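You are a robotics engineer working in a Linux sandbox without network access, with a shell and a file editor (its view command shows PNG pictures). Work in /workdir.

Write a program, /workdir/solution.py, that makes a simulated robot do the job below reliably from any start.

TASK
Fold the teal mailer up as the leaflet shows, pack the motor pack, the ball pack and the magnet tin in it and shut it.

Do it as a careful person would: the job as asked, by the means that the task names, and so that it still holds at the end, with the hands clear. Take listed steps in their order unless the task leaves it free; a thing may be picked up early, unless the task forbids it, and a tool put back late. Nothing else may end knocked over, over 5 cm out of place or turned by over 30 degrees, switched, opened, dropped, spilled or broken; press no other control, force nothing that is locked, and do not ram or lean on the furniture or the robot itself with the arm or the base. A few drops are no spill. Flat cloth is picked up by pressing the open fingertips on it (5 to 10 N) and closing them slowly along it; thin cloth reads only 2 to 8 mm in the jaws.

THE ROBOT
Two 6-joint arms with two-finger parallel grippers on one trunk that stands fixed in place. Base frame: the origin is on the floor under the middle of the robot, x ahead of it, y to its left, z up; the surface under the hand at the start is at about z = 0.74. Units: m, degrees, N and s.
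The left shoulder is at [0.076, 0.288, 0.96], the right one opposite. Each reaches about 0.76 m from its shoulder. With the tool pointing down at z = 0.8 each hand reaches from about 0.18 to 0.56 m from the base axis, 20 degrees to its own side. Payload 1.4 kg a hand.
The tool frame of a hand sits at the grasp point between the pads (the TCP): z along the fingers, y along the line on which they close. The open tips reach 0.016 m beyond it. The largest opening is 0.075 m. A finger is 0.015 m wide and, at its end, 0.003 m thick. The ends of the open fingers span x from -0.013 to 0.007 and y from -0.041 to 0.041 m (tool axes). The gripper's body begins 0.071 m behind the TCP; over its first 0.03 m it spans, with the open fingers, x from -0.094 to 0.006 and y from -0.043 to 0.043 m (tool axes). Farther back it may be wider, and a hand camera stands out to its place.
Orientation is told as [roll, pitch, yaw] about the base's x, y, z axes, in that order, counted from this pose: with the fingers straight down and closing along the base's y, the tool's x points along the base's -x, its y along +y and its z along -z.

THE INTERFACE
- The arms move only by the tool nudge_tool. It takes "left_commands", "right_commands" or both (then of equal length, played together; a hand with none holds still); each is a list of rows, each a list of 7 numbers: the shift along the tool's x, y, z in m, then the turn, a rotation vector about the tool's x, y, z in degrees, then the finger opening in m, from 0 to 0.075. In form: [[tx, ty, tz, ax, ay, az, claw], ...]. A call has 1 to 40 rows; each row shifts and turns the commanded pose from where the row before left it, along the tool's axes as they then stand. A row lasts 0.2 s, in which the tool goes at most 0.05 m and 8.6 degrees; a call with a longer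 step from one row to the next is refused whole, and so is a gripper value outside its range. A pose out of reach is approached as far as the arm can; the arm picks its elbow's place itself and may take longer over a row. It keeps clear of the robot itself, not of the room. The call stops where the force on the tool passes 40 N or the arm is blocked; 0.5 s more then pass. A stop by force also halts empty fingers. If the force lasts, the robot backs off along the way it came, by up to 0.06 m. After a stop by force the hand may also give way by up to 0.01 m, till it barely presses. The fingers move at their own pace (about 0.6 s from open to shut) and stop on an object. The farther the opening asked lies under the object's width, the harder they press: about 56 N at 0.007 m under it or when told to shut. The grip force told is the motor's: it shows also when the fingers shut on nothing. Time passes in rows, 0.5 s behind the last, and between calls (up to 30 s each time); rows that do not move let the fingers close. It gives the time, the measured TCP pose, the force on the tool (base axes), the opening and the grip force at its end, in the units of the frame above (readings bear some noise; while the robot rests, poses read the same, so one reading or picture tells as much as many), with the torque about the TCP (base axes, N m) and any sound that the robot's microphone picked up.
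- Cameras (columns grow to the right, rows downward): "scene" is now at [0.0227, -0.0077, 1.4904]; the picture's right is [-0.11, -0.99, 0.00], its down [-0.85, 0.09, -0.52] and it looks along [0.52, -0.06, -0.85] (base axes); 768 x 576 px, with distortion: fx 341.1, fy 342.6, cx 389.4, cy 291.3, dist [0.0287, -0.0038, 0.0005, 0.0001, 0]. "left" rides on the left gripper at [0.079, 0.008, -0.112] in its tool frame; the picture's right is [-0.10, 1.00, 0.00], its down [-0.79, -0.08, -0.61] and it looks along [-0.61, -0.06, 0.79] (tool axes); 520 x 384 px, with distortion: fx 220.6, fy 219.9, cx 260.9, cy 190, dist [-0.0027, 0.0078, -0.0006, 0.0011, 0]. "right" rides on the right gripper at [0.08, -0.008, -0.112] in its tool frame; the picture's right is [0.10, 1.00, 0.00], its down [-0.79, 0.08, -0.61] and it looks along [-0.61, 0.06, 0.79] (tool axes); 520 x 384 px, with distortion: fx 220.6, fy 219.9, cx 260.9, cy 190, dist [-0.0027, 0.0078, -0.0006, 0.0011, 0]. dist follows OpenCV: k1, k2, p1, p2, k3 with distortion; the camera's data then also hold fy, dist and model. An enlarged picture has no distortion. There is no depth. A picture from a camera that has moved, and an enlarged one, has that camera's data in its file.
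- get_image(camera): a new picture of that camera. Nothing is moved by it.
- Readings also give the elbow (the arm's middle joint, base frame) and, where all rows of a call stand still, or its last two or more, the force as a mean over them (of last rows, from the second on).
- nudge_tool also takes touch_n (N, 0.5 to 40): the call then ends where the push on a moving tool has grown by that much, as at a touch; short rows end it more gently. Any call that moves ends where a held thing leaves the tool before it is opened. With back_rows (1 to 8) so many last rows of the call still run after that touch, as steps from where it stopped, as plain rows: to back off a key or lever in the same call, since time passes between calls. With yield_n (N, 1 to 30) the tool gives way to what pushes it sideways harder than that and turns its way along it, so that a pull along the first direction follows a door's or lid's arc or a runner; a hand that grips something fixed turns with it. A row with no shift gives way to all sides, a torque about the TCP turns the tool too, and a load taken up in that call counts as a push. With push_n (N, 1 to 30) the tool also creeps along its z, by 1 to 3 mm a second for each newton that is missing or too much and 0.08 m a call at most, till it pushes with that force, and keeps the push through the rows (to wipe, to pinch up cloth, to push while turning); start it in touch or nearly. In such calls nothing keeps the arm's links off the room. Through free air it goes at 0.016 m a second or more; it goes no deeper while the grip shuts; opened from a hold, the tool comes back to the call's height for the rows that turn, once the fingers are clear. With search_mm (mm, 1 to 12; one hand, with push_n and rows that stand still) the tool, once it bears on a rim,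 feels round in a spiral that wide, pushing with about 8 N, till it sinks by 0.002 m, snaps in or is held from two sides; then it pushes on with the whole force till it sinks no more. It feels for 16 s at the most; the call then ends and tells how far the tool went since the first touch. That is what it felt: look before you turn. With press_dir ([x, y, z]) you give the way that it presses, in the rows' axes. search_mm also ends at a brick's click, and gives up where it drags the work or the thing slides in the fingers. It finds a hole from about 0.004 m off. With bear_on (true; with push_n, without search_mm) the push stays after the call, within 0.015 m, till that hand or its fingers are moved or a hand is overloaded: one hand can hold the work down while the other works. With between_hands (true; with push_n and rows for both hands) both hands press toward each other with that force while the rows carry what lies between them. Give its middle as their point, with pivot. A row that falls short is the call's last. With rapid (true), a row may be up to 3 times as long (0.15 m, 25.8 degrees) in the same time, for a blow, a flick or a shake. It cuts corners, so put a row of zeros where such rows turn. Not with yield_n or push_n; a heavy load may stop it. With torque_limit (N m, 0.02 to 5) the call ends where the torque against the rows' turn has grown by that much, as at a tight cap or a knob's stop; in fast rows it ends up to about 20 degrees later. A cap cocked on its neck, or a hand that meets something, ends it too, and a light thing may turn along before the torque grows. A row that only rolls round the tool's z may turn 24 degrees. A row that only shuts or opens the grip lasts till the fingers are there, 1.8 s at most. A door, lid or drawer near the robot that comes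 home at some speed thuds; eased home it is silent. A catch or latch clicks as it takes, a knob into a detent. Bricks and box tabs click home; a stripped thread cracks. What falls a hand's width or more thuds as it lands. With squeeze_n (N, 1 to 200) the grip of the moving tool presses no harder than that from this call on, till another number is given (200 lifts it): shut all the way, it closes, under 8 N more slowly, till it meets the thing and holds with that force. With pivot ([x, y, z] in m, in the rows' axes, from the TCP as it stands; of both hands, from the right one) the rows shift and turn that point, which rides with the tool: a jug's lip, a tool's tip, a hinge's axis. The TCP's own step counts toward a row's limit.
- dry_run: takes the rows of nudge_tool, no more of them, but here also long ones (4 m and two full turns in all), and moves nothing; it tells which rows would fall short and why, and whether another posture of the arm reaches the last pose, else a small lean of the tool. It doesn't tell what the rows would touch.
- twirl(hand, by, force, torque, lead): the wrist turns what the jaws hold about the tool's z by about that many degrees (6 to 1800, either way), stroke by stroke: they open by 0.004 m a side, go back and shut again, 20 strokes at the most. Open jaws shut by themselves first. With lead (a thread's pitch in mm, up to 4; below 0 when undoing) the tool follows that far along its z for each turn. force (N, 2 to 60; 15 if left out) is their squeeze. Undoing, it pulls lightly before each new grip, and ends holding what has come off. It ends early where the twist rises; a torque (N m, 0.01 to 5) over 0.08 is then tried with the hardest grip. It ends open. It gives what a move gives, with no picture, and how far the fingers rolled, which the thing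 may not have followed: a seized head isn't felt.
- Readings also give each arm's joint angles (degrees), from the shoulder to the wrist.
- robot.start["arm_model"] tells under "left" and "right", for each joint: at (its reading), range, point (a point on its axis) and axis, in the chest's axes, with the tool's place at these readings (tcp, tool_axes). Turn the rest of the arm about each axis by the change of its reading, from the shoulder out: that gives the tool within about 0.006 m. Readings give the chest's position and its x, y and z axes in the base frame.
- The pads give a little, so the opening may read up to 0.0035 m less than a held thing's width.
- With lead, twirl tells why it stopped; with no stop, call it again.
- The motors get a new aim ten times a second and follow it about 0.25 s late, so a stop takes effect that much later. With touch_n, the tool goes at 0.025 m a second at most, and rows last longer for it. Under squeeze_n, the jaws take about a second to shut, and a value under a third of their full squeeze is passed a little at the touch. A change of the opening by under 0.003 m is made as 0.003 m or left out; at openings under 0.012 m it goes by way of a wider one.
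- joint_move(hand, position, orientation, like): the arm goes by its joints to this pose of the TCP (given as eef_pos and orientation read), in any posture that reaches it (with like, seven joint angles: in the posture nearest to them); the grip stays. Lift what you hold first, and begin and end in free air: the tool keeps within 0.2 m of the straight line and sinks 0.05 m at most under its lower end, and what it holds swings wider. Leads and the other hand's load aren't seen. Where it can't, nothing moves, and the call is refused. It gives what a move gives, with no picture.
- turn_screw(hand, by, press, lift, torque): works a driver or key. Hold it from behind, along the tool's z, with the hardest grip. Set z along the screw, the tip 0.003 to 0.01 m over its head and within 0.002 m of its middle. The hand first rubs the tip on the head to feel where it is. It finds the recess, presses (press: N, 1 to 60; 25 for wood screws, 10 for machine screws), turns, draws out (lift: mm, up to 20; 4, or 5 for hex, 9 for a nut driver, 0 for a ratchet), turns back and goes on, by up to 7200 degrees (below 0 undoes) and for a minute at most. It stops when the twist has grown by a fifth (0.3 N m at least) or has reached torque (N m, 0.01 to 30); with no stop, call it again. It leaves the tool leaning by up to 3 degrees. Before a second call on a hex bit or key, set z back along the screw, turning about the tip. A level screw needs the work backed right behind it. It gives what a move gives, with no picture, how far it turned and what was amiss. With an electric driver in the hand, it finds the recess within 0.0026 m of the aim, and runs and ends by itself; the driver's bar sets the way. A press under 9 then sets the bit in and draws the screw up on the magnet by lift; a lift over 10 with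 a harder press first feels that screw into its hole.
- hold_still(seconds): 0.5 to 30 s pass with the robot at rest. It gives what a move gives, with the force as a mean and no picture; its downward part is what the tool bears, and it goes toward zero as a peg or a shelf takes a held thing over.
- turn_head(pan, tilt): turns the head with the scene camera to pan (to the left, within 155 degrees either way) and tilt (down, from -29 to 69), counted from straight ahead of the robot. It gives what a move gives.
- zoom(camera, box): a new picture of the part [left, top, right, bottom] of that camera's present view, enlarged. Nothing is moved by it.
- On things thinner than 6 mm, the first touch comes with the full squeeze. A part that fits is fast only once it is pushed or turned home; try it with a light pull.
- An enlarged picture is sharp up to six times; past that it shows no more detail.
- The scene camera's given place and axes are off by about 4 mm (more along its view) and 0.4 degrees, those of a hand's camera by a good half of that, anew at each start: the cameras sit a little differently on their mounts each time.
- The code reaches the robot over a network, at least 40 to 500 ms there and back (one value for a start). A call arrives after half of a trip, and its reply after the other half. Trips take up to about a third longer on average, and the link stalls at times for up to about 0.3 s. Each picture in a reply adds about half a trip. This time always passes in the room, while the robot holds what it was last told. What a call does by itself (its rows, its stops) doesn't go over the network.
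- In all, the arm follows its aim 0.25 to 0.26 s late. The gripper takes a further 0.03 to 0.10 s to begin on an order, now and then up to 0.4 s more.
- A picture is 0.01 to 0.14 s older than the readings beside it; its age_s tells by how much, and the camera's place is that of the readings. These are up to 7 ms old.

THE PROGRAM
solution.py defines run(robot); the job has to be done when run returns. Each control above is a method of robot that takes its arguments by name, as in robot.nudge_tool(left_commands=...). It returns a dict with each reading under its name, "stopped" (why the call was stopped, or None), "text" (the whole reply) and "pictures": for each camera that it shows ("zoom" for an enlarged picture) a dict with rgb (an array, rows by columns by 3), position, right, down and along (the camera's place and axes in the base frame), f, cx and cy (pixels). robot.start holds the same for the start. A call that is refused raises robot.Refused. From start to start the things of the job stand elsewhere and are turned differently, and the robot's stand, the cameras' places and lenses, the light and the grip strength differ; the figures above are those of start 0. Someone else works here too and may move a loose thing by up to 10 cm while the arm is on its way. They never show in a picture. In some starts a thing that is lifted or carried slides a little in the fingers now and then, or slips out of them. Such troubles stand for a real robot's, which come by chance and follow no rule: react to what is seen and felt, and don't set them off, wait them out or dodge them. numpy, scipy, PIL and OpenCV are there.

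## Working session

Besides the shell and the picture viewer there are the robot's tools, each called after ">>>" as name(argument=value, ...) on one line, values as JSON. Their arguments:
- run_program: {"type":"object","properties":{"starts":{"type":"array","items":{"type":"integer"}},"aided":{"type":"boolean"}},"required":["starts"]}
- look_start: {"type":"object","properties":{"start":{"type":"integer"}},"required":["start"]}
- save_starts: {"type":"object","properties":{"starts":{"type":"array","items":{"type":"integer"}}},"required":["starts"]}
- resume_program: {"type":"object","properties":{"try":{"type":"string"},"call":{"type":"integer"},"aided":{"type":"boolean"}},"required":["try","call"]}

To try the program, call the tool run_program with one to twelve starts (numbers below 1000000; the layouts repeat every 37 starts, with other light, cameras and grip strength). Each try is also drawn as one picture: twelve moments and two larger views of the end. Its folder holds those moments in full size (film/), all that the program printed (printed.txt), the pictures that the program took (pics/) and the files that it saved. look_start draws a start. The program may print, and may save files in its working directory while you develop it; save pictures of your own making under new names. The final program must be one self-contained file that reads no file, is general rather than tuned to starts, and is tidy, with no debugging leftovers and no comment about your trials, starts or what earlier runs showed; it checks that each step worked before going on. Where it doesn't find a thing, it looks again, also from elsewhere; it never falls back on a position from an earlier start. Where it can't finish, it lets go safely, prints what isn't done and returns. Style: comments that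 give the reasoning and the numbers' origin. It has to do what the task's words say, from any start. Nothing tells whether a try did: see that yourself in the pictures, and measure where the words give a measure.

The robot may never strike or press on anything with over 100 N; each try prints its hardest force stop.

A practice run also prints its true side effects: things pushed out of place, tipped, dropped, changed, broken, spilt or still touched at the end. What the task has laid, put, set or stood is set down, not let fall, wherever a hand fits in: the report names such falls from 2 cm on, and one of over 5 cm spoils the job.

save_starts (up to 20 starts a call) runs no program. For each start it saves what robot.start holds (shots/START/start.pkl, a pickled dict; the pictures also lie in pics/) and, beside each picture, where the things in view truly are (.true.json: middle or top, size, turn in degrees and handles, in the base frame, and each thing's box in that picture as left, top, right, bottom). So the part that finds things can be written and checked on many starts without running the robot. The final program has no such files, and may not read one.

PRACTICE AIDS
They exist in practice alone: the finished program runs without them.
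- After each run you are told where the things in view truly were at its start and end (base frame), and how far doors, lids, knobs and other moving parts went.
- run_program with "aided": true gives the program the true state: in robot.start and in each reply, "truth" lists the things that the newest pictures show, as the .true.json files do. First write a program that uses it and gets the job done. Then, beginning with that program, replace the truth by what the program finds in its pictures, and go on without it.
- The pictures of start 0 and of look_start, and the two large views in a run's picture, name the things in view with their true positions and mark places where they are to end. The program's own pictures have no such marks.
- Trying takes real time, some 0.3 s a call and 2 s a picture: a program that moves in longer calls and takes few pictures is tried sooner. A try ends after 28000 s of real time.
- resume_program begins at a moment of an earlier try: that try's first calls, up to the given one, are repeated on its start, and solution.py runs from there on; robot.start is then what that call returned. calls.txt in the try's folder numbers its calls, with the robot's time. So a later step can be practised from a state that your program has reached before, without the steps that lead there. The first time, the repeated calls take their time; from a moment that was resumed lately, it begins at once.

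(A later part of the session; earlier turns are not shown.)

>>> run_program(starts=[24,25,26,27,28,29,30,31,32,33,34,35], aided=false)

```text
start 24: the program ran to its end; ended at 691 s after 291 calls; force stops 0; side effects: none; picture: runs/090_start24/film.png
truly, at the start (base frame, m): teal mailer middle [0.451, 0.023, 0.741], turned -68.0 degrees; motor pack middle [0.414, 0.369, 0.749], turned -66.0 degrees; teal mailer inside top [0.455, 0.024, 0.743], turned -68.0 degrees; ball pack middle [0.537, 0.376, 0.748], turned 23.0 degrees; magnet tin middle [0.476, -0.342, 0.748], turned -157.0 degrees; teal mailer left front ear middle [0.329, 0.101, 0.741], turned to -0.0 degrees (shut 90.0, open 0.0); teal mailer left inner wall middle [0.376, 0.207, 0.741], turned to 0.0 degrees (shut 90.0, open 0.0); teal mailer left wall top middle [0.389, 0.175, 0.741], turned to 0.0 degrees (shut 90.0, open 0.0); teal mailer left outer wall middle [0.402, 0.143, 0.741], turned to -0.0 degrees (shut 90.0, open 0.0); teal mailer left back ear middle [0.484, 0.164, 0.741], turned to 0.0 degrees (shut 90.0, open 0.0); teal mailer front wall middle [0.372, -0.01, 0.741], turned to 0.0 degrees (shut 90.0, open 0.0); teal mailer back wall middle [0.531, 0.055, 0.741], turned to -0.0 degrees (shut 90.0, open 0.0); teal mailer left lid wing middle [0.567, 0.189, 0.741], turned to 0.0 degrees (shut 90.0, open 0.0); teal mailer right front ear middle [0.418, -0.119, 0.741], turned to -0.0 degrees (shut 90.0, open 0.0); teal mailer lid middle [0.608, 0.087, 0.741], turned to -0.0 degrees (shut 90.0, open 0.0); teal mailer right outer wall middle [0.501, -0.098, 0.741], turned to -0.0 degrees (shut 90.0, open 0.0)
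truly, at the end (base frame, m): teal mailer middle [0.381, -0.007, 0.741], turned -91.0 degrees; ball pack middle [0.378, -0.055, 0.751], turned -1.0 degrees; teal mailer right wall top middle [0.38, -0.102, 0.805], turned to 82.9 degrees (shut 90.0, open 0.0); teal mailer left wall top middle [0.383, 0.088, 0.805], turned to 81.9 degrees (shut 90.0, open 0.0); teal mailer right outer wall middle [0.38, -0.105, 0.773], turned to 89.6 degrees (shut 90.0, open 0.0); teal mailer left outer wall middle [0.383, 0.092, 0.773], turned to 89.6 degrees (shut 90.0, open 0.0); teal mailer right front ear middle [0.349, -0.101, 0.772], turned to 89.5 degrees (shut 90.0, open 0.0); teal mailer right inner wall middle [0.38, -0.098, 0.774], turned to 96.4 degrees (shut 90.0, open 0.0); teal mailer left inner wall middle [0.383, 0.085, 0.774], turned to 97.4 degrees (shut 90.0, open 0.0); teal mailer left front ear middle [0.352, 0.089, 0.772], turned to 89.5 degrees (shut 90.0, open 0.0); teal mailer left lid wing middle [0.384, 0.08, 0.779], turned to 90.3 degrees (shut 90.0, open 0.0); teal mailer right lid wing middle [0.381, -0.094, 0.779], turned to 90.9 degrees (shut 90.0, open 0.0); teal mailer lid middle [0.382, -0.007, 0.802], turned to 91.3 degrees (shut 90.0, open 0.0); teal mailer front wall middle [0.327, -0.006, 0.773], turned to 89.2 degrees (shut 90.0, open 0.0); teal mailer tuck flap middle [0.33, -0.006, 0.772], turned to 88.3 degrees (shut 90.0, open 0.0); teal mailer back wall middle [0.435, -0.008, 0.773], turned to 91.2 degrees (shut 90.0, open 0.0)
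truly, parts that move: teal mailer left front ear turns from 90 (shut) to 0 (open) degrees: -0 at the start, -39.9 to 149.1 on the way, 89.5 at the end; teal mailer left inner wall turns from 90 (shut) to 0 (open) degrees: 0 at the start, 0 to 110.8 on the way, 97.4 at the end; teal mailer left wall top turns from 90 (shut) to 0 (open) degrees: 0 at the start, -0.7 to 98.5 on the way, 81.9 at the end; teal mailer left outer wall turns from 90 (shut) to 0 (open) degrees: -0 at the start, -0.4 to 90 on the way, 89.6 at the end; teal mailer left back ear turns from 90 (shut) to 0 (open) degrees: 0 at the start, -37.7 to 146.5 on the way, 89.5 at the end; teal mailer front wall turns from 90 (shut) to 0 (open) degrees: 0 at the start, 0 to 151.3 on the way, 89.2 at the end; teal mailer back wall turns from 90 (shut) to 0 (open) degrees: -0 at the start, -0 to 150.6 on the way, 91.2 at the end; teal mailer left lid wing turns from 90 (shut) to 0 (open) degrees: 0 at the start, 0 to 151.9 on the way, 90.3 at the end
The mailer is folded, packed and shut.

start 25: the program ran to its end; ended at 762 s after 295 calls; force stops 0; side effects: none; picture: runs/090_start25/film.png
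truly, at the start (base frame, m): teal mailer middle [0.448, -0.085, 0.741], turned -106.0 degrees; motor pack middle [0.444, 0.21, 0.749], turned -139.0 degrees; teal mailer inside top [0.452, -0.086, 0.743], turned -106.0 degrees; ball pack middle [0.542, 0.287, 0.748], turned -72.0 degrees; magnet tin middle [0.463, -0.372, 0.748], turned 144.0 degrees; teal mailer right outer wall middle [0.411, -0.21, 0.741], turned to -0.0 degrees (shut 90.0, open 0.0); teal mailer right front ear middle [0.334, -0.175, 0.741], turned to -0.0 degrees (shut 90.0, open 0.0); teal mailer right wall top middle [0.401, -0.243, 0.741], turned to 0.0 degrees (shut 90.0, open 0.0); teal mailer right inner wall middle [0.392, -0.276, 0.741], turned to 0.0 degrees (shut 90.0, open 0.0); teal mailer left front ear middle [0.401, 0.053, 0.741], turned to -0.0 degrees (shut 90.0, open 0.0); teal mailer right back ear middle [0.495, -0.223, 0.741], turned to 0.0 degrees (shut 90.0, open 0.0); teal mailer front wall middle [0.366, -0.061, 0.741], turned to 0.0 degrees (shut 90.0, open 0.0); teal mailer left inner wall middle [0.504, 0.106, 0.741], turned to 0.0 degrees (shut 90.0, open 0.0); teal mailer left wall top middle [0.495, 0.073, 0.741], turned to 0.0 degrees (shut 90.0, open 0.0); teal mailer left outer wall middle [0.485, 0.04, 0.741], turned to -0.0 degrees (shut 90.0, open 0.0); teal mailer back wall middle [0.53, -0.109, 0.741], turned to -0.0 degrees (shut 90.0, open 0.0)
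truly, at the end (base frame, m): teal mailer middle [0.384, -0.001, 0.741], turned -90.0 degrees; ball pack middle [0.383, -0.051, 0.751], turned 0.0 degrees; teal mailer left wall top middle [0.384, 0.094, 0.805], turned to 81.4 degrees (shut 90.0, open 0.0); teal mailer right wall top middle [0.384, -0.096, 0.805], turned to 82.4 degrees (shut 90.0, open 0.0); teal mailer left outer wall middle [0.384, 0.098, 0.773], turned to 89.6 degrees (shut 90.0, open 0.0); teal mailer right outer wall middle [0.384, -0.099, 0.773], turned to 89.6 degrees (shut 90.0, open 0.0); teal mailer left front ear middle [0.354, 0.094, 0.772], turned to 89.5 degrees (shut 90.0, open 0.0); teal mailer left inner wall middle [0.384, 0.091, 0.775], turned to 97.9 degrees (shut 90.0, open 0.0); teal mailer right front ear middle [0.354, -0.096, 0.772], turned to 89.5 degrees (shut 90.0, open 0.0); teal mailer left lid wing middle [0.385, 0.086, 0.779], turned to 89.6 degrees (shut 90.0, open 0.0); teal mailer right inner wall middle [0.384, -0.092, 0.774], turned to 96.9 degrees (shut 90.0, open 0.0); teal mailer right lid wing middle [0.385, -0.088, 0.779], turned to 90.8 degrees (shut 90.0, open 0.0); teal mailer lid middle [0.384, -0.001, 0.802], turned to 91.3 degrees (shut 90.0, open 0.0); teal mailer front wall middle [0.33, -0.001, 0.773], turned to 89.2 degrees (shut 90.0, open 0.0); teal mailer tuck flap middle [0.333, -0.001, 0.772], turned to 88.3 degrees (shut 90.0, open 0.0); teal mailer back wall middle [0.438, -0.001, 0.773], turned to 91.2 degrees (shut 90.0, open 0.0)
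truly, parts that move: teal mailer right outer wall turns from 90 (shut) to 0 (open) degrees: -0 at the start, -0.1 to 89.9 on the way, 89.6 at the end; teal mailer right front ear turns from 90 (shut) to 0 (open) degrees: -0 at the start, -39.1 to 150.1 on the way, 89.5 at the end; teal mailer right wall top turns from 90 (shut) to 0 (open) degrees: 0 at the start, -0.4 to 98.5 on the way, 82.4 at the end; teal mailer right inner wall turns from 90 (shut) to 0 (open) degrees: 0 at the start, 0 to 109.5 on the way, 96.9 at the end; teal mailer left front ear turns from 90 (shut) to 0 (open) degrees: -0 at the start, -39.1 to 151.7 on the way, 89.5 at the end; teal mailer right back ear turns from 90 (shut) to 0 (open) degrees: 0 at the start, -47.4 to 147.8 on the way, 89.5 at the end; teal mailer front wall turns from 90 (shut) to 0 (open) degrees: 0 at the start, -1 to 151.1 on the way, 89.2 at the end; teal mailer left inner wall turns from 90 (shut) to 0 (open) degrees: 0 at the start, 0 to 109.6 on the way, 97.9 at the end
The mailer is folded, packed and shut.

start 26: the program ran to its end; ended at 803 s after 309 calls; force stops 0; side effects: none; picture: runs/090_start26/film.png
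truly, at the start (base frame, m): teal mailer middle [0.381, -0.044, 0.741], turned -72.0 degrees; motor pack middle [0.402, 0.34, 0.749], turned -166.0 degrees; teal mailer inside top [0.385, -0.043, 0.743], turned -72.0 degrees; ball pack middle [0.478, 0.207, 0.748], turned -96.0 degrees; magnet tin middle [0.42, -0.41, 0.748], turned -140.0 degrees; teal mailer front wall middle [0.3, -0.071, 0.741], turned to 0.0 degrees (shut 90.0, open 0.0); teal mailer left wall top middle [0.329, 0.112, 0.741], turned to 0.0 degrees (shut 90.0, open 0.0); teal mailer right front ear middle [0.339, -0.184, 0.741], turned to -0.0 degrees (shut 90.0, open 0.0); teal mailer left outer wall middle [0.34, 0.079, 0.741], turned to -0.0 degrees (shut 90.0, open 0.0); teal mailer left inner wall middle [0.318, 0.144, 0.741], turned to 0.0 degrees (shut 90.0, open 0.0); teal mailer left front ear middle [0.264, 0.042, 0.741], turned to -0.0 degrees (shut 90.0, open 0.0); teal mailer left back ear middle [0.423, 0.095, 0.741], turned to 0.0 degrees (shut 90.0, open 0.0); teal mailer right outer wall middle [0.422, -0.168, 0.741], turned to -0.0 degrees (shut 90.0, open 0.0); teal mailer right wall top middle [0.433, -0.201, 0.741], turned to 0.0 degrees (shut 90.0, open 0.0); teal mailer right inner wall middle [0.444, -0.233, 0.741], turned to 0.0 degrees (shut 90.0, open 0.0); teal mailer back wall middle [0.462, -0.017, 0.741], turned to -0.0 degrees (shut 90.0, open 0.0)
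truly, at the end (base frame, m): teal mailer middle [0.389, -0.006, 0.741], turned -91.0 degrees; ball pack middle [0.386, -0.058, 0.751], turned -1.0 degrees; teal mailer left wall top middle [0.391, 0.089, 0.805], turned to 83.6 degrees (shut 90.0, open 0.0); teal mailer right wall top middle [0.387, -0.102, 0.805], turned to 82.3 degrees (shut 90.0, open 0.0); teal mailer left outer wall middle [0.392, 0.092, 0.773], turned to 89.6 degrees (shut 90.0, open 0.0); teal mailer left front ear middle [0.361, 0.089, 0.772], turned to 89.5 degrees (shut 90.0, open 0.0); teal mailer left inner wall middle [0.391, 0.085, 0.774], turned to 95.7 degrees (shut 90.0, open 0.0); teal mailer right outer wall middle [0.387, -0.105, 0.773], turned to 89.6 degrees (shut 90.0, open 0.0); teal mailer left lid wing middle [0.392, 0.08, 0.779], turned to 91.8 degrees (shut 90.0, open 0.0); teal mailer right front ear middle [0.357, -0.101, 0.772], turned to 89.5 degrees (shut 90.0, open 0.0); teal mailer right inner wall middle [0.387, -0.098, 0.774], turned to 97.0 degrees (shut 90.0, open 0.0); teal mailer right lid wing middle [0.388, -0.093, 0.779], turned to 91.0 degrees (shut 90.0, open 0.0); teal mailer lid middle [0.39, -0.006, 0.802], turned to 91.4 degrees (shut 90.0, open 0.0); teal mailer front wall middle [0.335, -0.005, 0.773], turned to 89.3 degrees (shut 90.0, open 0.0); teal mailer tuck flap middle [0.338, -0.005, 0.772], turned to 88.2 degrees (shut 90.0, open 0.0); teal mailer back wall middle [0.443, -0.008, 0.773], turned to 91.1 degrees (shut 90.0, open 0.0)
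truly, parts that move: teal mailer front wall turns from 90 (shut) to 0 (open) degrees: 0 at the start, 0 to 149.8 on the way, 89.3 at the end; teal mailer left wall top turns from 90 (shut) to 0 (open) degrees: 0 at the start, -0.8 to 97.9 on the way, 83.6 at the end; teal mailer right front ear turns from 90 (shut) to 0 (open) degrees: -0 at the start, -33.7 to 149.6 on the way, 89.5 at the end; teal mailer left outer wall turns from 90 (shut) to 0 (open) degrees: -0 at the start, -0.3 to 90 on the way, 89.6 at the end; teal mailer left inner wall turns from 90 (shut) to 0 (open) degrees: 0 at the start, 0 to 107.1 on the way, 95.7 at the end; teal mailer left front ear turns from 90 (shut) to 0 (open) degrees: -0 at the start, -33.7 to 149.3 on the way, 89.5 at the end; teal mailer left back ear turns from 90 (shut) to 0 (open) degrees: 0 at the start, -43.4 to 147.6 on the way, 89.5 at the end; teal mailer right outer wall turns from 90 (shut) to 0 (open) degrees: -0 at the start, -0 to 90 on the way, 89.6 at the end
The mailer is folded, packed and shut.

start 27: the program ran to its end; ended at 808 s after 317 calls; force stops 0; side effects: none; picture: runs/090_start27/film.png
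truly, at the start (base frame, m): teal mailer middle [0.456, -0.051, 0.741], turned -70.0 degrees; motor pack middle [0.384, 0.262, 0.749], turned -82.0 degrees; teal mailer inside top [0.46, -0.05, 0.743], turned -70.0 degrees; ball pack middle [0.499, 0.272, 0.748], turned 35.0 degrees; magnet tin middle [0.464, -0.403, 0.748], turned -165.0 degrees; teal mailer front wall middle [0.376, -0.08, 0.741], turned to 0.0 degrees (shut 90.0, open 0.0); teal mailer right front ear middle [0.418, -0.192, 0.741], turned to -0.0 degrees (shut 90.0, open 0.0); teal mailer left front ear middle [0.336, 0.032, 0.741], turned to -0.0 degrees (shut 90.0, open 0.0); teal mailer right outer wall middle [0.5, -0.173, 0.741], turned to -0.0 degrees (shut 90.0, open 0.0); teal mailer right wall top middle [0.512, -0.206, 0.741], turned to 0.0 degrees (shut 90.0, open 0.0); teal mailer right inner wall middle [0.524, -0.238, 0.741], turned to 0.0 degrees (shut 90.0, open 0.0); teal mailer left outer wall middle [0.411, 0.071, 0.741], turned to -0.0 degrees (shut 90.0, open 0.0); teal mailer back wall middle [0.536, -0.022, 0.741], turned to -0.0 degrees (shut 90.0, open 0.0); teal mailer right back ear middle [0.576, -0.134, 0.741], turned to 0.0 degrees (shut 90.0, open 0.0); teal mailer left wall top middle [0.399, 0.104, 0.741], turned to 0.0 degrees (shut 90.0, open 0.0); teal mailer left inner wall middle [0.388, 0.136, 0.741], turned to 0.0 degrees (shut 90.0, open 0.0)
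truly, at the end (base frame, m): teal mailer middle [0.391, 0.005, 0.741], turned -90.0 degrees; ball pack middle [0.39, -0.042, 0.751], turned 1.0 degrees; teal mailer left wall top middle [0.39, 0.1, 0.805], turned to 81.4 degrees (shut 90.0, open 0.0); teal mailer right wall top middle [0.391, -0.09, 0.805], turned to 82.4 degrees (shut 90.0, open 0.0); teal mailer left outer wall middle [0.39, 0.104, 0.773], turned to 89.6 degrees (shut 90.0, open 0.0); teal mailer right outer wall middle [0.391, -0.093, 0.773], turned to 89.6 degrees (shut 90.0, open 0.0); teal mailer left front ear middle [0.359, 0.1, 0.772], turned to 89.5 degrees (shut 90.0, open 0.0); teal mailer left inner wall middle [0.39, 0.097, 0.775], turned to 97.8 degrees (shut 90.0, open 0.0); teal mailer left lid wing middle [0.391, 0.092, 0.779], turned to 90.9 degrees (shut 90.0, open 0.0); teal mailer right lid wing middle [0.393, -0.082, 0.779], turned to 89.1 degrees (shut 90.0, open 0.0); teal mailer right inner wall middle [0.391, -0.086, 0.774], turned to 96.9 degrees (shut 90.0, open 0.0); teal mailer right front ear middle [0.361, -0.09, 0.772], turned to 89.5 degrees (shut 90.0, open 0.0); teal mailer lid middle [0.391, 0.005, 0.802], turned to 91.5 degrees (shut 90.0, open 0.0); teal mailer front wall middle [0.336, 0.005, 0.773], turned to 89.3 degrees (shut 90.0, open 0.0); teal mailer tuck flap middle [0.339, 0.005, 0.772], turned to 88.1 degrees (shut 90.0, open 0.0); teal mailer back wall middle [0.444, 0.006, 0.773], turned to 91.0 degrees (shut 90.0, open 0.0)
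truly, parts that move: teal mailer front wall turns from 90 (shut) to 0 (open) degrees: 0 at the start, -0.1 to 150.7 on the way, 89.3 at the end; teal mailer right front ear turns from 90 (shut) to 0 (open) degrees: -0 at the start, -37.6 to 149.7 on the way, 89.5 at the end; teal mailer left front ear turns from 90 (shut) to 0 (open) degrees: -0 at the start, -37.6 to 149.3 on the way, 89.5 at the end; teal mailer right outer wall turns from 90 (shut) to 0 (open) degrees: -0 at the start, -0.1 to 89.7 on the way, 89.6 at the end; teal mailer right wall top turns from 90 (shut) to 0 (open) degrees: 0 at the start, -0.3 to 98.5 on the way, 82.4 at the end; teal mailer right inner wall turns from 90 (shut) to 0 (open) degrees: 0 at the start, 0 to 101.5 on the way, 96.9 at the end; teal mailer left outer wall turns from 90 (shut) to 0 (open) degrees: -0 at the start, -0.1 to 90 on the way, 89.6 at the end; teal mailer back wall turns from 90 (shut) to 0 (open) degrees: -0 at the start, -0 to 156.6 on the way, 91 at the end
Trying to pack the magnet tin: the magnet tin is not where it was
The mailer is folded, packed and shut.

start 28: the program ran to its end; ended at 818 s after 350 calls; force stops 0; side effects: none; picture: runs/090_start28/film.png
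truly, at the start (base frame, m): teal mailer middle [0.356, -0.114, 0.741], turned -72.0 degrees; motor pack middle [0.332, 0.251, 0.749], turned 169.0 degrees; teal mailer inside top [0.36, -0.113, 0.743], turned -72.0 degrees; ball pack middle [0.468, 0.218, 0.748], turned -26.0 degrees; magnet tin middle [0.39, -0.371, 0.748], turned 101.0 degrees; teal mailer left inner wall middle [0.295, 0.076, 0.741], turned to 0.0 degrees (shut 90.0, open 0.0); teal mailer left wall top middle [0.305, 0.043, 0.741], turned to 0.0 degrees (shut 90.0, open 0.0); teal mailer right outer wall middle [0.396, -0.237, 0.741], turned to -0.0 degrees (shut 90.0, open 0.0); teal mailer left outer wall middle [0.316, 0.01, 0.741], turned to -0.0 degrees (shut 90.0, open 0.0); teal mailer front wall middle [0.275, -0.14, 0.741], turned to 0.0 degrees (shut 90.0, open 0.0); teal mailer right front ear middle [0.313, -0.253, 0.741], turned to -0.0 degrees (shut 90.0, open 0.0); teal mailer left back ear middle [0.4, 0.025, 0.741], turned to 0.0 degrees (shut 90.0, open 0.0); teal mailer back wall middle [0.438, -0.087, 0.741], turned to -0.0 degrees (shut 90.0, open 0.0); teal mailer right wall top middle [0.407, -0.271, 0.741], turned to 0.0 degrees (shut 90.0, open 0.0); teal mailer right back ear middle [0.473, -0.201, 0.741], turned to 0.0 degrees (shut 90.0, open 0.0); teal mailer right inner wall middle [0.417, -0.303, 0.741], turned to 0.0 degrees (shut 90.0, open 0.0)
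truly, at the end (base frame, m): teal mailer middle [0.387, 0.002, 0.741], turned -90.0 degrees; ball pack middle [0.387, -0.046, 0.751], turned 0.0 degrees; teal mailer right wall top middle [0.388, -0.093, 0.805], turned to 81.6 degrees (shut 90.0, open 0.0); teal mailer left wall top middle [0.387, 0.098, 0.805], turned to 81.5 degrees (shut 90.0, open 0.0); teal mailer right outer wall middle [0.388, -0.096, 0.773], turned to 89.6 degrees (shut 90.0, open 0.0); teal mailer left outer wall middle [0.387, 0.101, 0.773], turned to 89.6 degrees (shut 90.0, open 0.0); teal mailer right front ear middle [0.357, -0.093, 0.772], turned to 89.5 degrees (shut 90.0, open 0.0); teal mailer right inner wall middle [0.388, -0.089, 0.775], turned to 97.6 degrees (shut 90.0, open 0.0); teal mailer right lid wing middle [0.389, -0.085, 0.779], turned to 89.5 degrees (shut 90.0, open 0.0); teal mailer left inner wall middle [0.387, 0.094, 0.775], turned to 97.8 degrees (shut 90.0, open 0.0); teal mailer left front ear middle [0.356, 0.097, 0.772], turned to 89.5 degrees (shut 90.0, open 0.0); teal mailer left lid wing middle [0.388, 0.089, 0.779], turned to 90.3 degrees (shut 90.0, open 0.0); teal mailer lid middle [0.387, 0.002, 0.802], turned to 91.3 degrees (shut 90.0, open 0.0); teal mailer front wall middle [0.333, 0.002, 0.773], turned to 89.2 degrees (shut 90.0, open 0.0); teal mailer tuck flap middle [0.336, 0.002, 0.772], turned to 88.3 degrees (shut 90.0, open 0.0); teal mailer back wall middle [0.441, 0.003, 0.773], turned to 91.2 degrees (shut 90.0, open 0.0)
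truly, parts that move: teal mailer left inner wall turns from 90 (shut) to 0 (open) degrees: 0 at the start, 0 to 111.1 on the way, 97.8 at the end; teal mailer left wall top turns from 90 (shut) to 0 (open) degrees: 0 at the start, -0.7 to 98.6 on the way, 81.5 at the end; teal mailer right outer wall turns from 90 (shut) to 0 (open) degrees: -0 at the start, -0 to 89.8 on the way, 89.6 at the end; teal mailer left outer wall turns from 90 (shut) to 0 (open) degrees: -0 at the start, -0.1 to 90 on the way, 89.6 at the end; teal mailer front wall turns from 90 (shut) to 0 (open) degrees: 0 at the start, 0 to 148.9 on the way, 89.2 at the end; teal mailer right front ear turns from 90 (shut) to 0 (open) degrees: -0 at the start, -29.8 to 151.7 on the way, 89.5 at the end; teal mailer left back ear turns from 90 (shut) to 0 (open) degrees: 0 at the start, -52.5 to 145.5 on the way, 89.5 at the end; teal mailer back wall turns from 90 (shut) to 0 (open) degrees: -0 at the start, -0 to 154.4 on the way, 91.2 at the end
Trying to clear the table: the motor pack is not where it was
The mailer is folded, packed and shut.

start 29: the program ran to its end; ended at 726 s after 295 calls; force stops 0; side effects: none; picture: runs/090_start29/film.png
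truly, at the start (base frame, m): teal mailer middle [0.461, -0.03, 0.741], turned -114.0 degrees; motor pack middle [0.477, 0.445, 0.749], turned 66.0 degrees; teal mailer inside top [0.465, -0.031, 0.743], turned -114.0 degrees; ball pack middle [0.576, 0.438, 0.748], turned -180.0 degrees; magnet tin middle [0.518, -0.288, 0.748], turned -173.0 degrees; teal mailer left front ear middle [0.434, 0.113, 0.741], turned to -0.0 degrees (shut 90.0, open 0.0); teal mailer front wall middle [0.383, 0.005, 0.741], turned to 0.0 degrees (shut 90.0, open 0.0); teal mailer left outer wall middle [0.515, 0.089, 0.741], turned to -0.0 degrees (shut 90.0, open 0.0); teal mailer left wall top middle [0.529, 0.12, 0.741], turned to 0.0 degrees (shut 90.0, open 0.0); teal mailer right inner wall middle [0.379, -0.211, 0.741], turned to 0.0 degrees (shut 90.0, open 0.0); teal mailer left inner wall middle [0.543, 0.152, 0.741], turned to 0.0 degrees (shut 90.0, open 0.0); teal mailer right front ear middle [0.335, -0.103, 0.741], turned to -0.0 degrees (shut 90.0, open 0.0); teal mailer right wall top middle [0.393, -0.18, 0.741], turned to 0.0 degrees (shut 90.0, open 0.0); teal mailer right outer wall middle [0.407, -0.148, 0.741], turned to -0.0 degrees (shut 90.0, open 0.0); teal mailer left back ear middle [0.587, 0.044, 0.741], turned to 0.0 degrees (shut 90.0, open 0.0); teal mailer right back ear middle [0.489, -0.173, 0.741], turned to 0.0 degrees (shut 90.0, open 0.0)
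truly, at the end (base frame, m): teal mailer middle [0.387, -0.002, 0.741], turned -89.0 degrees; ball pack middle [0.388, -0.053, 0.751], turned -179.0 degrees; teal mailer left wall top middle [0.386, 0.093, 0.805], turned to 80.5 degrees (shut 90.0, open 0.0); teal mailer right wall top middle [0.389, -0.097, 0.805], turned to 81.1 degrees (shut 90.0, open 0.0); teal mailer right outer wall middle [0.389, -0.101, 0.773], turned to 89.6 degrees (shut 90.0, open 0.0); teal mailer left outer wall middle [0.386, 0.096, 0.773], turned to 89.6 degrees (shut 90.0, open 0.0); teal mailer left inner wall middle [0.386, 0.089, 0.775], turned to 98.7 degrees (shut 90.0, open 0.0); teal mailer right inner wall middle [0.389, -0.094, 0.775], turned to 98.2 degrees (shut 90.0, open 0.0); teal mailer right lid wing middle [0.39, -0.09, 0.779], turned to 89.1 degrees (shut 90.0, open 0.0); teal mailer right front ear middle [0.358, -0.098, 0.772], turned to 89.5 degrees (shut 90.0, open 0.0); teal mailer left lid wing middle [0.387, 0.084, 0.779], turned to 90.8 degrees (shut 90.0, open 0.0); teal mailer left front ear middle [0.356, 0.092, 0.772], turned to 89.5 degrees (shut 90.0, open 0.0); teal mailer lid middle [0.388, -0.002, 0.802], turned to 91.4 degrees (shut 90.0, open 0.0); teal mailer front wall middle [0.333, -0.003, 0.773], turned to 89.3 degrees (shut 90.0, open 0.0); teal mailer tuck flap middle [0.336, -0.003, 0.772], turned to 88.2 degrees (shut 90.0, open 0.0); teal mailer back wall middle [0.441, -0.002, 0.773], turned to 91.1 degrees (shut 90.0, open 0.0)
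truly, parts that move: teal mailer left front ear turns from 90 (shut) to 0 (open) degrees: -0 at the start, -44 to 150.1 on the way, 89.5 at the end; teal mailer front wall turns from 90 (shut) to 0 (open) degrees: 0 at the start, -0.1 to 152.4 on the way, 89.3 at the end; teal mailer left outer wall turns from 90 (shut) to 0 (open) degrees: -0 at the start, -0.3 to 90 on the way, 89.6 at the end; teal mailer left wall top turns from 90 (shut) to 0 (open) degrees: 0 at the start, -0.8 to 98.2 on the way, 80.5 at the end; teal mailer right inner wall turns from 90 (shut) to 0 (open) degrees: 0 at the start, 0 to 106.1 on the way, 98.2 at the end; teal mailer left inner wall turns from 90 (shut) to 0 (open) degrees: 0 at the start, 0 to 111.3 on the way, 98.7 at the end; teal mailer right front ear turns from 90 (shut) to 0 (open) degrees: -0 at the start, -44 to 145.9 on the way, 89.5 at the end; teal mailer right wall top turns from 90 (shut) to 0 (open) degrees: 0 at the start, -0.4 to 98.2 on the way, 81.1 at the end
The mailer is folded, packed and shut.

start 30: the program ran to its end; ended at 826 s after 342 calls; force stops 0; side effects: none; picture: runs/090_start30/film.png
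truly, at the start (base frame, m): teal mailer middle [0.472, -0.143, 0.741], turned -135.0 degrees; motor pack middle [0.416, 0.235, 0.749], turned -64.0 degrees; teal mailer inside top [0.475, -0.146, 0.743], turned -135.0 degrees; ball pack middle [0.499, 0.162, 0.748], turned 11.0 degrees; magnet tin middle [0.427, -0.484, 0.748], turned 82.0 degrees; teal mailer right front ear middle [0.328, -0.168, 0.741], turned to -0.0 degrees (shut 90.0, open 0.0); teal mailer front wall middle [0.412, -0.083, 0.741], turned to 0.0 degrees (shut 90.0, open 0.0); teal mailer right wall top middle [0.355, -0.26, 0.741], turned to 0.0 degrees (shut 90.0, open 0.0); teal mailer right outer wall middle [0.38, -0.235, 0.741], turned to -0.0 degrees (shut 90.0, open 0.0); teal mailer right inner wall middle [0.331, -0.284, 0.741], turned to 0.0 degrees (shut 90.0, open 0.0); teal mailer left front ear middle [0.496, 0.0, 0.741], turned to -0.0 degrees (shut 90.0, open 0.0); teal mailer right back ear middle [0.447, -0.287, 0.741], turned to 0.0 degrees (shut 90.0, open 0.0); teal mailer back wall middle [0.532, -0.204, 0.741], turned to -0.0 degrees (shut 90.0, open 0.0); teal mailer left outer wall middle [0.564, -0.051, 0.741], turned to -0.0 degrees (shut 90.0, open 0.0); teal mailer left wall top middle [0.588, -0.027, 0.741], turned to 0.0 degrees (shut 90.0, open 0.0); teal mailer right lid wing middle [0.514, -0.341, 0.741], turned to 0.0 degrees (shut 90.0, open 0.0)
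truly, at the end (base frame, m): teal mailer middle [0.378, 0.0, 0.741], turned -90.0 degrees; ball pack middle [0.379, -0.05, 0.751], turned -1.0 degrees; teal mailer right wall top middle [0.377, -0.095, 0.805], turned to 81.1 degrees (shut 90.0, open 0.0); teal mailer left wall top middle [0.379, 0.095, 0.805], turned to 81.8 degrees (shut 90.0, open 0.0); teal mailer right outer wall middle [0.377, -0.099, 0.773], turned to 89.6 degrees (shut 90.0, open 0.0); teal mailer left outer wall middle [0.379, 0.098, 0.773], turned to 89.6 degrees (shut 90.0, open 0.0); teal mailer right front ear middle [0.347, -0.095, 0.772], turned to 89.5 degrees (shut 90.0, open 0.0); teal mailer right inner wall middle [0.377, -0.092, 0.775], turned to 98.2 degrees (shut 90.0, open 0.0); teal mailer right lid wing middle [0.379, -0.086, 0.779], turned to 92.3 degrees (shut 90.0, open 0.0); teal mailer left front ear middle [0.348, 0.095, 0.772], turned to 89.5 degrees (shut 90.0, open 0.0); teal mailer left inner wall middle [0.379, 0.091, 0.775], turned to 97.5 degrees (shut 90.0, open 0.0); teal mailer left lid wing middle [0.38, 0.087, 0.779], turned to 89.7 degrees (shut 90.0, open 0.0); teal mailer lid middle [0.378, 0.0, 0.802], turned to 91.3 degrees (shut 90.0, open 0.0); teal mailer front wall middle [0.324, 0.0, 0.773], turned to 89.2 degrees (shut 90.0, open 0.0); teal mailer tuck flap middle [0.327, 0.0, 0.772], turned to 88.3 degrees (shut 90.0, open 0.0); teal mailer back wall middle [0.432, -0.001, 0.773], turned to 91.2 degrees (shut 90.0, open 0.0)
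truly, parts that move: teal mailer right front ear turns from 90 (shut) to 0 (open) degrees: -0 at the start, -32.6 to 151 on the way, 89.5 at the end; teal mailer front wall turns from 90 (shut) to 0 (open) degrees: 0 at the start, 0 to 149.6 on the way, 89.2 at the end; teal mailer right wall top turns from 90 (shut) to 0 (open) degrees: 0 at the start, -0.4 to 99.3 on the way, 81.1 at the end; teal mailer right outer wall turns from 90 (shut) to 0 (open) degrees: -0 at the start, -0.1 to 90.3 on the way, 89.6 at the end; teal mailer right inner wall turns from 90 (shut) to 0 (open) degrees: 0 at the start, 0 to 113.2 on the way, 98.2 at the end; teal mailer left front ear turns from 90 (shut) to 0 (open) degrees: -0 at the start, -32.6 to 150.7 on the way, 89.5 at the end; teal mailer right back ear turns from 90 (shut) to 0 (open) degrees: 0 at the start, -43 to 151.2 on the way, 89.5 at the end; teal mailer back wall turns from 90 (shut) to 0 (open) degrees: -0 at the start, -0 to 151.9 on the way, 91.2 at the end
Trying to pack the motor pack: the motor pack is not between the fingers
The mailer is folded, packed and shut.

start 31: the program ran to its end; ended at 752 s after 312 calls; force stops 0; side effects: none; picture: runs/090_start31/film.png
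truly, at the start (base frame, m): teal mailer middle [0.412, -0.187, 0.741], turned -68.0 degrees; motor pack middle [0.369, 0.232, 0.749], turned 46.0 degrees; teal mailer inside top [0.415, -0.186, 0.743], turned -68.0 degrees; ball pack middle [0.529, 0.157, 0.748], turned 71.0 degrees; magnet tin middle [0.476, -0.484, 0.748], turned -99.0 degrees; teal mailer front wall middle [0.333, -0.22, 0.741], turned to 0.0 degrees (shut 90.0, open 0.0); teal mailer right front ear middle [0.379, -0.329, 0.741], turned to -0.0 degrees (shut 90.0, open 0.0); teal mailer right outer wall middle [0.461, -0.308, 0.741], turned to -0.0 degrees (shut 90.0, open 0.0); teal mailer left front ear middle [0.289, -0.109, 0.741], turned to -0.0 degrees (shut 90.0, open 0.0); teal mailer back wall middle [0.491, -0.155, 0.741], turned to -0.0 degrees (shut 90.0, open 0.0); teal mailer right wall top middle [0.474, -0.34, 0.741], turned to 0.0 degrees (shut 90.0, open 0.0); teal mailer left outer wall middle [0.362, -0.067, 0.741], turned to -0.0 degrees (shut 90.0, open 0.0); teal mailer right back ear middle [0.534, -0.265, 0.741], turned to 0.0 degrees (shut 90.0, open 0.0); teal mailer left inner wall middle [0.336, -0.003, 0.741], turned to 0.0 degrees (shut 90.0, open 0.0); teal mailer right inner wall middle [0.487, -0.372, 0.741], turned to 0.0 degrees (shut 90.0, open 0.0); teal mailer left wall top middle [0.349, -0.035, 0.741], turned to 0.0 degrees (shut 90.0, open 0.0)
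truly, at the end (base frame, m): teal mailer middle [0.384, 0.003, 0.741], turned -90.0 degrees; ball pack middle [0.386, -0.05, 0.751], turned -1.0 degrees; teal mailer left wall top middle [0.384, 0.098, 0.805], turned to 80.5 degrees (shut 90.0, open 0.0); teal mailer right wall top middle [0.384, -0.092, 0.805], turned to 82.7 degrees (shut 90.0, open 0.0); teal mailer left outer wall middle [0.384, 0.102, 0.773], turned to 89.6 degrees (shut 90.0, open 0.0); teal mailer left front ear middle [0.354, 0.098, 0.772], turned to 89.5 degrees (shut 90.0, open 0.0); teal mailer left inner wall middle [0.384, 0.095, 0.775], turned to 98.8 degrees (shut 90.0, open 0.0); teal mailer right outer wall middle [0.383, -0.095, 0.773], turned to 89.6 degrees (shut 90.0, open 0.0); teal mailer left lid wing middle [0.385, 0.089, 0.779], turned to 93.3 degrees (shut 90.0, open 0.0); teal mailer right front ear middle [0.353, -0.092, 0.772], turned to 89.5 degrees (shut 90.0, open 0.0); teal mailer right inner wall middle [0.384, -0.088, 0.774], turned to 96.6 degrees (shut 90.0, open 0.0); teal mailer right lid wing middle [0.385, -0.084, 0.779], turned to 89.1 degrees (shut 90.0, open 0.0); teal mailer lid middle [0.384, 0.003, 0.802], turned to 91.3 degrees (shut 90.0, open 0.0); teal mailer front wall middle [0.329, 0.003, 0.773], turned to 89.2 degrees (shut 90.0, open 0.0); teal mailer tuck flap middle [0.332, 0.003, 0.772], turned to 88.3 degrees (shut 90.0, open 0.0); teal mailer back wall middle [0.437, 0.003, 0.773], turned to 91.2 degrees (shut 90.0, open 0.0)
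truly, parts that move: teal mailer front wall turns from 90 (shut) to 0 (open) degrees: 0 at the start, -0.3 to 149.8 on the way, 89.2 at the end; teal mailer right front ear turns from 90 (shut) to 0 (open) degrees: -0 at the start, -33.7 to 148.3 on the way, 89.5 at the end; teal mailer right outer wall turns from 90 (shut) to 0 (open) degrees: -0 at the start, -0 to 89.9 on the way, 89.6 at the end; teal mailer left front ear turns from 90 (shut) to 0 (open) degrees: -0 at the start, -33.7 to 148.5 on the way, 89.5 at the end; teal mailer back wall turns from 90 (shut) to 0 (open) degrees: -0 at the start, -0 to 152.4 on the way, 91.2 at the end; teal mailer right wall top turns from 90 (shut) to 0 (open) degrees: 0 at the start, -0.3 to 98.6 on the way, 82.7 at the end; teal mailer left outer wall turns from 90 (shut) to 0 (open) degrees: -0 at the start, -0.2 to 90.3 on the way, 89.6 at the end; teal mailer right back ear turns from 90 (shut) to 0 (open) degrees: 0 at the start, -45.1 to 145.1 on the way, 89.5 at the end
The mailer is folded, packed and shut.

start 32: the program ran to its end; ended at 718 s after 300 calls; force stops 0; side effects: none; picture: runs/090_start32/film.png
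truly, at the start (base frame, m): teal mailer middle [0.391, 0.14, 0.741], turned -80.0 degrees; motor pack middle [0.315, 0.436, 0.749], turned -122.0 degrees; teal mailer inside top [0.395, 0.141, 0.743], turned -80.0 degrees; ball pack middle [0.443, 0.421, 0.748], turned 20.0 degrees; magnet tin middle [0.418, -0.213, 0.748], turned -14.0 degrees; teal mailer right front ear middle [0.328, 0.009, 0.741], turned to -0.0 degrees (shut 90.0, open 0.0); teal mailer front wall middle [0.307, 0.126, 0.741], turned to 0.0 degrees (shut 90.0, open 0.0); teal mailer right outer wall middle [0.413, 0.012, 0.741], turned to -0.0 degrees (shut 90.0, open 0.0); teal mailer right wall top middle [0.419, -0.022, 0.741], turned to 0.0 degrees (shut 90.0, open 0.0); teal mailer right inner wall middle [0.425, -0.056, 0.741], turned to 0.0 degrees (shut 90.0, open 0.0); teal mailer left front ear middle [0.288, 0.243, 0.741], turned to -0.0 degrees (shut 90.0, open 0.0); teal mailer left inner wall middle [0.357, 0.337, 0.741], turned to 0.0 degrees (shut 90.0, open 0.0); teal mailer right back ear middle [0.494, 0.037, 0.741], turned to 0.0 degrees (shut 90.0, open 0.0); teal mailer left wall top middle [0.363, 0.303, 0.741], turned to 0.0 degrees (shut 90.0, open 0.0); teal mailer left outer wall middle [0.369, 0.268, 0.741], turned to -0.0 degrees (shut 90.0, open 0.0); teal mailer back wall middle [0.475, 0.155, 0.741], turned to -0.0 degrees (shut 90.0, open 0.0)
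truly, at the end (base frame, m): teal mailer middle [0.398, 0.001, 0.741], turned -90.0 degrees; ball pack middle [0.396, -0.049, 0.751], turned 1.0 degrees; teal mailer right wall top middle [0.399, -0.094, 0.805], turned to 80.6 degrees (shut 90.0, open 0.0); teal mailer left wall top middle [0.397, 0.096, 0.805], turned to 81.5 degrees (shut 90.0, open 0.0); teal mailer right outer wall middle [0.399, -0.097, 0.773], turned to 89.6 degrees (shut 90.0, open 0.0); teal mailer left outer wall middle [0.397, 0.1, 0.773], turned to 89.6 degrees (shut 90.0, open 0.0); teal mailer right inner wall middle [0.399, -0.09, 0.775], turned to 98.7 degrees (shut 90.0, open 0.0); teal mailer right lid wing middle [0.4, -0.086, 0.779], turned to 89.1 degrees (shut 90.0, open 0.0); teal mailer right front ear middle [0.368, -0.094, 0.772], turned to 89.5 degrees (shut 90.0, open 0.0); teal mailer left front ear middle [0.366, 0.096, 0.772], turned to 89.5 degrees (shut 90.0, open 0.0); teal mailer left inner wall middle [0.397, 0.093, 0.775], turned to 97.7 degrees (shut 90.0, open 0.0); teal mailer left lid wing middle [0.398, 0.088, 0.779], turned to 91.5 degrees (shut 90.0, open 0.0); teal mailer lid middle [0.398, 0.001, 0.802], turned to 91.3 degrees (shut 90.0, open 0.0); teal mailer front wall middle [0.343, 0.001, 0.773], turned to 89.2 degrees (shut 90.0, open 0.0); teal mailer tuck flap middle [0.346, 0.001, 0.772], turned to 88.3 degrees (shut 90.0, open 0.0); teal mailer back wall middle [0.451, 0.002, 0.773], turned to 91.2 degrees (shut 90.0, open 0.0)
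truly, parts that move: teal mailer right front ear turns from 90 (shut) to 0 (open) degrees: -0 at the start, -32.3 to 148.7 on the way, 89.5 at the end; teal mailer front wall turns from 90 (shut) to 0 (open) degrees: 0 at the start, 0 to 149.5 on the way, 89.2 at the end; teal mailer right outer wall turns from 90 (shut) to 0 (open) degrees: -0 at the start, -0.1 to 90.2 on the way, 89.6 at the end; teal mailer right wall top turns from 90 (shut) to 0 (open) degrees: 0 at the start, -0.3 to 98.9 on the way, 80.6 at the end; teal mailer right inner wall turns from 90 (shut) to 0 (open) degrees: 0 at the start, 0 to 111.7 on the way, 98.7 at the end; teal mailer left front ear turns from 90 (shut) to 0 (open) degrees: -0 at the start, -32.3 to 148.7 on the way, 89.5 at the end; teal mailer left inner wall turns from 90 (shut) to 0 (open) degrees: 0 at the start, 0 to 110.2 on the way, 97.7 at the end; teal mailer right back ear turns from 90 (shut) to 0 (open) degrees: 0 at the start, -53.4 to 144.7 on the way, 89.5 at the end
The mailer is folded, packed and shut.

start 33: the program ran to its end; ended at 868 s after 314 calls; force stops 0; side effects: none; picture: runs/090_start33/film.png
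truly, at the start (base frame, m): teal mailer middle [0.346, -0.085, 0.741], turned -74.0 degrees; motor pack middle [0.379, 0.259, 0.749], turned 3.0 degrees; teal mailer inside top [0.35, -0.084, 0.743], turned -74.0 degrees; ball pack middle [0.455, 0.209, 0.748], turned 67.0 degrees; magnet tin middle [0.394, -0.419, 0.748], turned 17.0 degrees; teal mailer left inner wall middle [0.293, 0.107, 0.741], turned to 0.0 degrees (shut 90.0, open 0.0); teal mailer left wall top middle [0.302, 0.074, 0.741], turned to 0.0 degrees (shut 90.0, open 0.0); teal mailer left outer wall middle [0.311, 0.04, 0.741], turned to -0.0 degrees (shut 90.0, open 0.0); teal mailer left back ear middle [0.395, 0.052, 0.741], turned to 0.0 degrees (shut 90.0, open 0.0); teal mailer left front ear middle [0.233, 0.007, 0.741], turned to -0.0 degrees (shut 90.0, open 0.0); teal mailer front wall middle [0.264, -0.108, 0.741], turned to 0.0 degrees (shut 90.0, open 0.0); teal mailer right front ear middle [0.297, -0.222, 0.741], turned to -0.0 degrees (shut 90.0, open 0.0); teal mailer right outer wall middle [0.381, -0.21, 0.741], turned to -0.0 degrees (shut 90.0, open 0.0); teal mailer left lid wing middle [0.48, 0.067, 0.741], turned to 0.0 degrees (shut 90.0, open 0.0); teal mailer right wall top middle [0.39, -0.244, 0.741], turned to 0.0 degrees (shut 90.0, open 0.0); teal mailer back wall middle [0.429, -0.062, 0.741], turned to -0.0 degrees (shut 90.0, open 0.0)
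truly, at the end (base frame, m): teal mailer middle [0.385, 0.001, 0.741], turned -91.0 degrees; ball pack middle [0.383, -0.047, 0.751], turned -1.0 degrees; teal mailer left wall top middle [0.386, 0.097, 0.805], turned to 82.2 degrees (shut 90.0, open 0.0); teal mailer right wall top middle [0.384, -0.094, 0.805], turned to 81.6 degrees (shut 90.0, open 0.0); teal mailer left outer wall middle [0.386, 0.1, 0.773], turned to 89.6 degrees (shut 90.0, open 0.0); teal mailer right outer wall middle [0.384, -0.097, 0.773], turned to 89.6 degrees (shut 90.0, open 0.0); teal mailer left inner wall middle [0.386, 0.093, 0.774], turned to 97.1 degrees (shut 90.0, open 0.0); teal mailer left lid wing middle [0.387, 0.089, 0.779], turned to 89.7 degrees (shut 90.0, open 0.0); teal mailer left front ear middle [0.355, 0.097, 0.772], turned to 89.5 degrees (shut 90.0, open 0.0); teal mailer right front ear middle [0.354, -0.093, 0.772], turned to 89.5 degrees (shut 90.0, open 0.0); teal mailer right inner wall middle [0.384, -0.09, 0.775], turned to 97.7 degrees (shut 90.0, open 0.0); teal mailer right lid wing middle [0.385, -0.086, 0.779], turned to 90.2 degrees (shut 90.0, open 0.0); teal mailer lid middle [0.385, 0.001, 0.802], turned to 91.4 degrees (shut 90.0, open 0.0); teal mailer front wall middle [0.331, 0.002, 0.773], turned to 89.2 degrees (shut 90.0, open 0.0); teal mailer tuck flap middle [0.334, 0.002, 0.772], turned to 88.2 degrees (shut 90.0, open 0.0); teal mailer back wall middle [0.438, 0.001, 0.773], turned to 91.2 degrees (shut 90.0, open 0.0)
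truly, parts that move: teal mailer left inner wall turns from 90 (shut) to 0 (open) degrees: 0 at the start, 0 to 111.1 on the way, 97.1 at the end; teal mailer left wall top turns from 90 (shut) to 0 (open) degrees: 0 at the start, -0.7 to 98.8 on the way, 82.2 at the end; teal mailer left outer wall turns from 90 (shut) to 0 (open) degrees: -0 at the start, -0.2 to 90 on the way, 89.6 at the end; teal mailer left back ear turns from 90 (shut) to 0 (open) degrees: 0 at the start, -55.8 to 145.5 on the way, 89.5 at the end; teal mailer left front ear turns from 90 (shut) to 0 (open) degrees: -0 at the start, -33.8 to 148.1 on the way, 89.5 at the end; teal mailer front wall turns from 90 (shut) to 0 (open) degrees: 0 at the start, 0 to 149.8 on the way, 89.2 at the end; teal mailer right front ear turns from 90 (shut) to 0 (open) degrees: -0 at the start, -33.8 to 150.8 on the way, 89.5 at the end; teal mailer right outer wall turns from 90 (shut) to 0 (open) degrees: -0 at the start, -0.1 to 89.9 on the way, 89.6 at the end
The mailer is folded, packed and shut.

start 34: the program ran to its end; ended at 872 s after 331 calls; force stops 0; side effects: none; picture: runs/090_start34/film.png
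truly, at the start (base frame, m): teal mailer middle [0.438, -0.018, 0.741], turned -53.0 degrees; motor pack middle [0.408, 0.305, 0.749], turned -79.0 degrees; teal mailer inside top [0.442, -0.016, 0.743], turned -53.0 degrees; ball pack middle [0.483, 0.317, 0.748], turned -172.0 degrees; magnet tin middle [0.448, -0.26, 0.748], turned -114.0 degrees; teal mailer front wall middle [0.37, -0.07, 0.741], turned to 0.0 degrees (shut 90.0, open 0.0); teal mailer left inner wall middle [0.318, 0.141, 0.741], turned to 0.0 degrees (shut 90.0, open 0.0); teal mailer left wall top middle [0.339, 0.113, 0.741], turned to 0.0 degrees (shut 90.0, open 0.0); teal mailer left front ear middle [0.3, 0.026, 0.741], turned to -0.0 degrees (shut 90.0, open 0.0); teal mailer right front ear middle [0.443, -0.164, 0.741], turned to -0.0 degrees (shut 90.0, open 0.0); teal mailer left outer wall middle [0.36, 0.085, 0.741], turned to -0.0 degrees (shut 90.0, open 0.0); teal mailer left back ear middle [0.434, 0.127, 0.741], turned to 0.0 degrees (shut 90.0, open 0.0); teal mailer left lid wing middle [0.507, 0.172, 0.741], turned to 0.0 degrees (shut 90.0, open 0.0); teal mailer right outer wall middle [0.517, -0.122, 0.741], turned to -0.0 degrees (shut 90.0, open 0.0); teal mailer right wall top middle [0.538, -0.15, 0.741], turned to 0.0 degrees (shut 90.0, open 0.0); teal mailer back wall middle [0.507, 0.033, 0.741], turned to -0.0 degrees (shut 90.0, open 0.0)
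truly, at the end (base frame, m): teal mailer middle [0.387, -0.002, 0.741], turned -91.0 degrees; ball pack middle [0.384, -0.053, 0.751], turned 179.0 degrees; teal mailer left wall top middle [0.389, 0.093, 0.805], turned to 81.5 degrees (shut 90.0, open 0.0); teal mailer right wall top middle [0.385, -0.097, 0.805], turned to 81.2 degrees (shut 90.0, open 0.0); teal mailer left outer wall middle [0.389, 0.097, 0.773], turned to 89.6 degrees (shut 90.0, open 0.0); teal mailer right outer wall middle [0.385, -0.1, 0.773], turned to 89.6 degrees (shut 90.0, open 0.0); teal mailer left inner wall middle [0.389, 0.09, 0.775], turned to 97.7 degrees (shut 90.0, open 0.0); teal mailer left front ear middle [0.358, 0.094, 0.772], turned to 89.5 degrees (shut 90.0, open 0.0); teal mailer left lid wing middle [0.39, 0.084, 0.779], turned to 92.8 degrees (shut 90.0, open 0.0); teal mailer right front ear middle [0.355, -0.096, 0.772], turned to 89.5 degrees (shut 90.0, open 0.0); teal mailer right inner wall middle [0.385, -0.093, 0.775], turned to 98.1 degrees (shut 90.0, open 0.0); teal mailer right lid wing middle [0.387, -0.089, 0.779], turned to 89.2 degrees (shut 90.0, open 0.0); teal mailer lid middle [0.387, -0.002, 0.802], turned to 91.3 degrees (shut 90.0, open 0.0); teal mailer front wall middle [0.333, -0.001, 0.773], turned to 89.2 degrees (shut 90.0, open 0.0); teal mailer tuck flap middle [0.336, -0.001, 0.772], turned to 88.3 degrees (shut 90.0, open 0.0); teal mailer back wall middle [0.44, -0.003, 0.773], turned to 91.2 degrees (shut 90.0, open 0.0)
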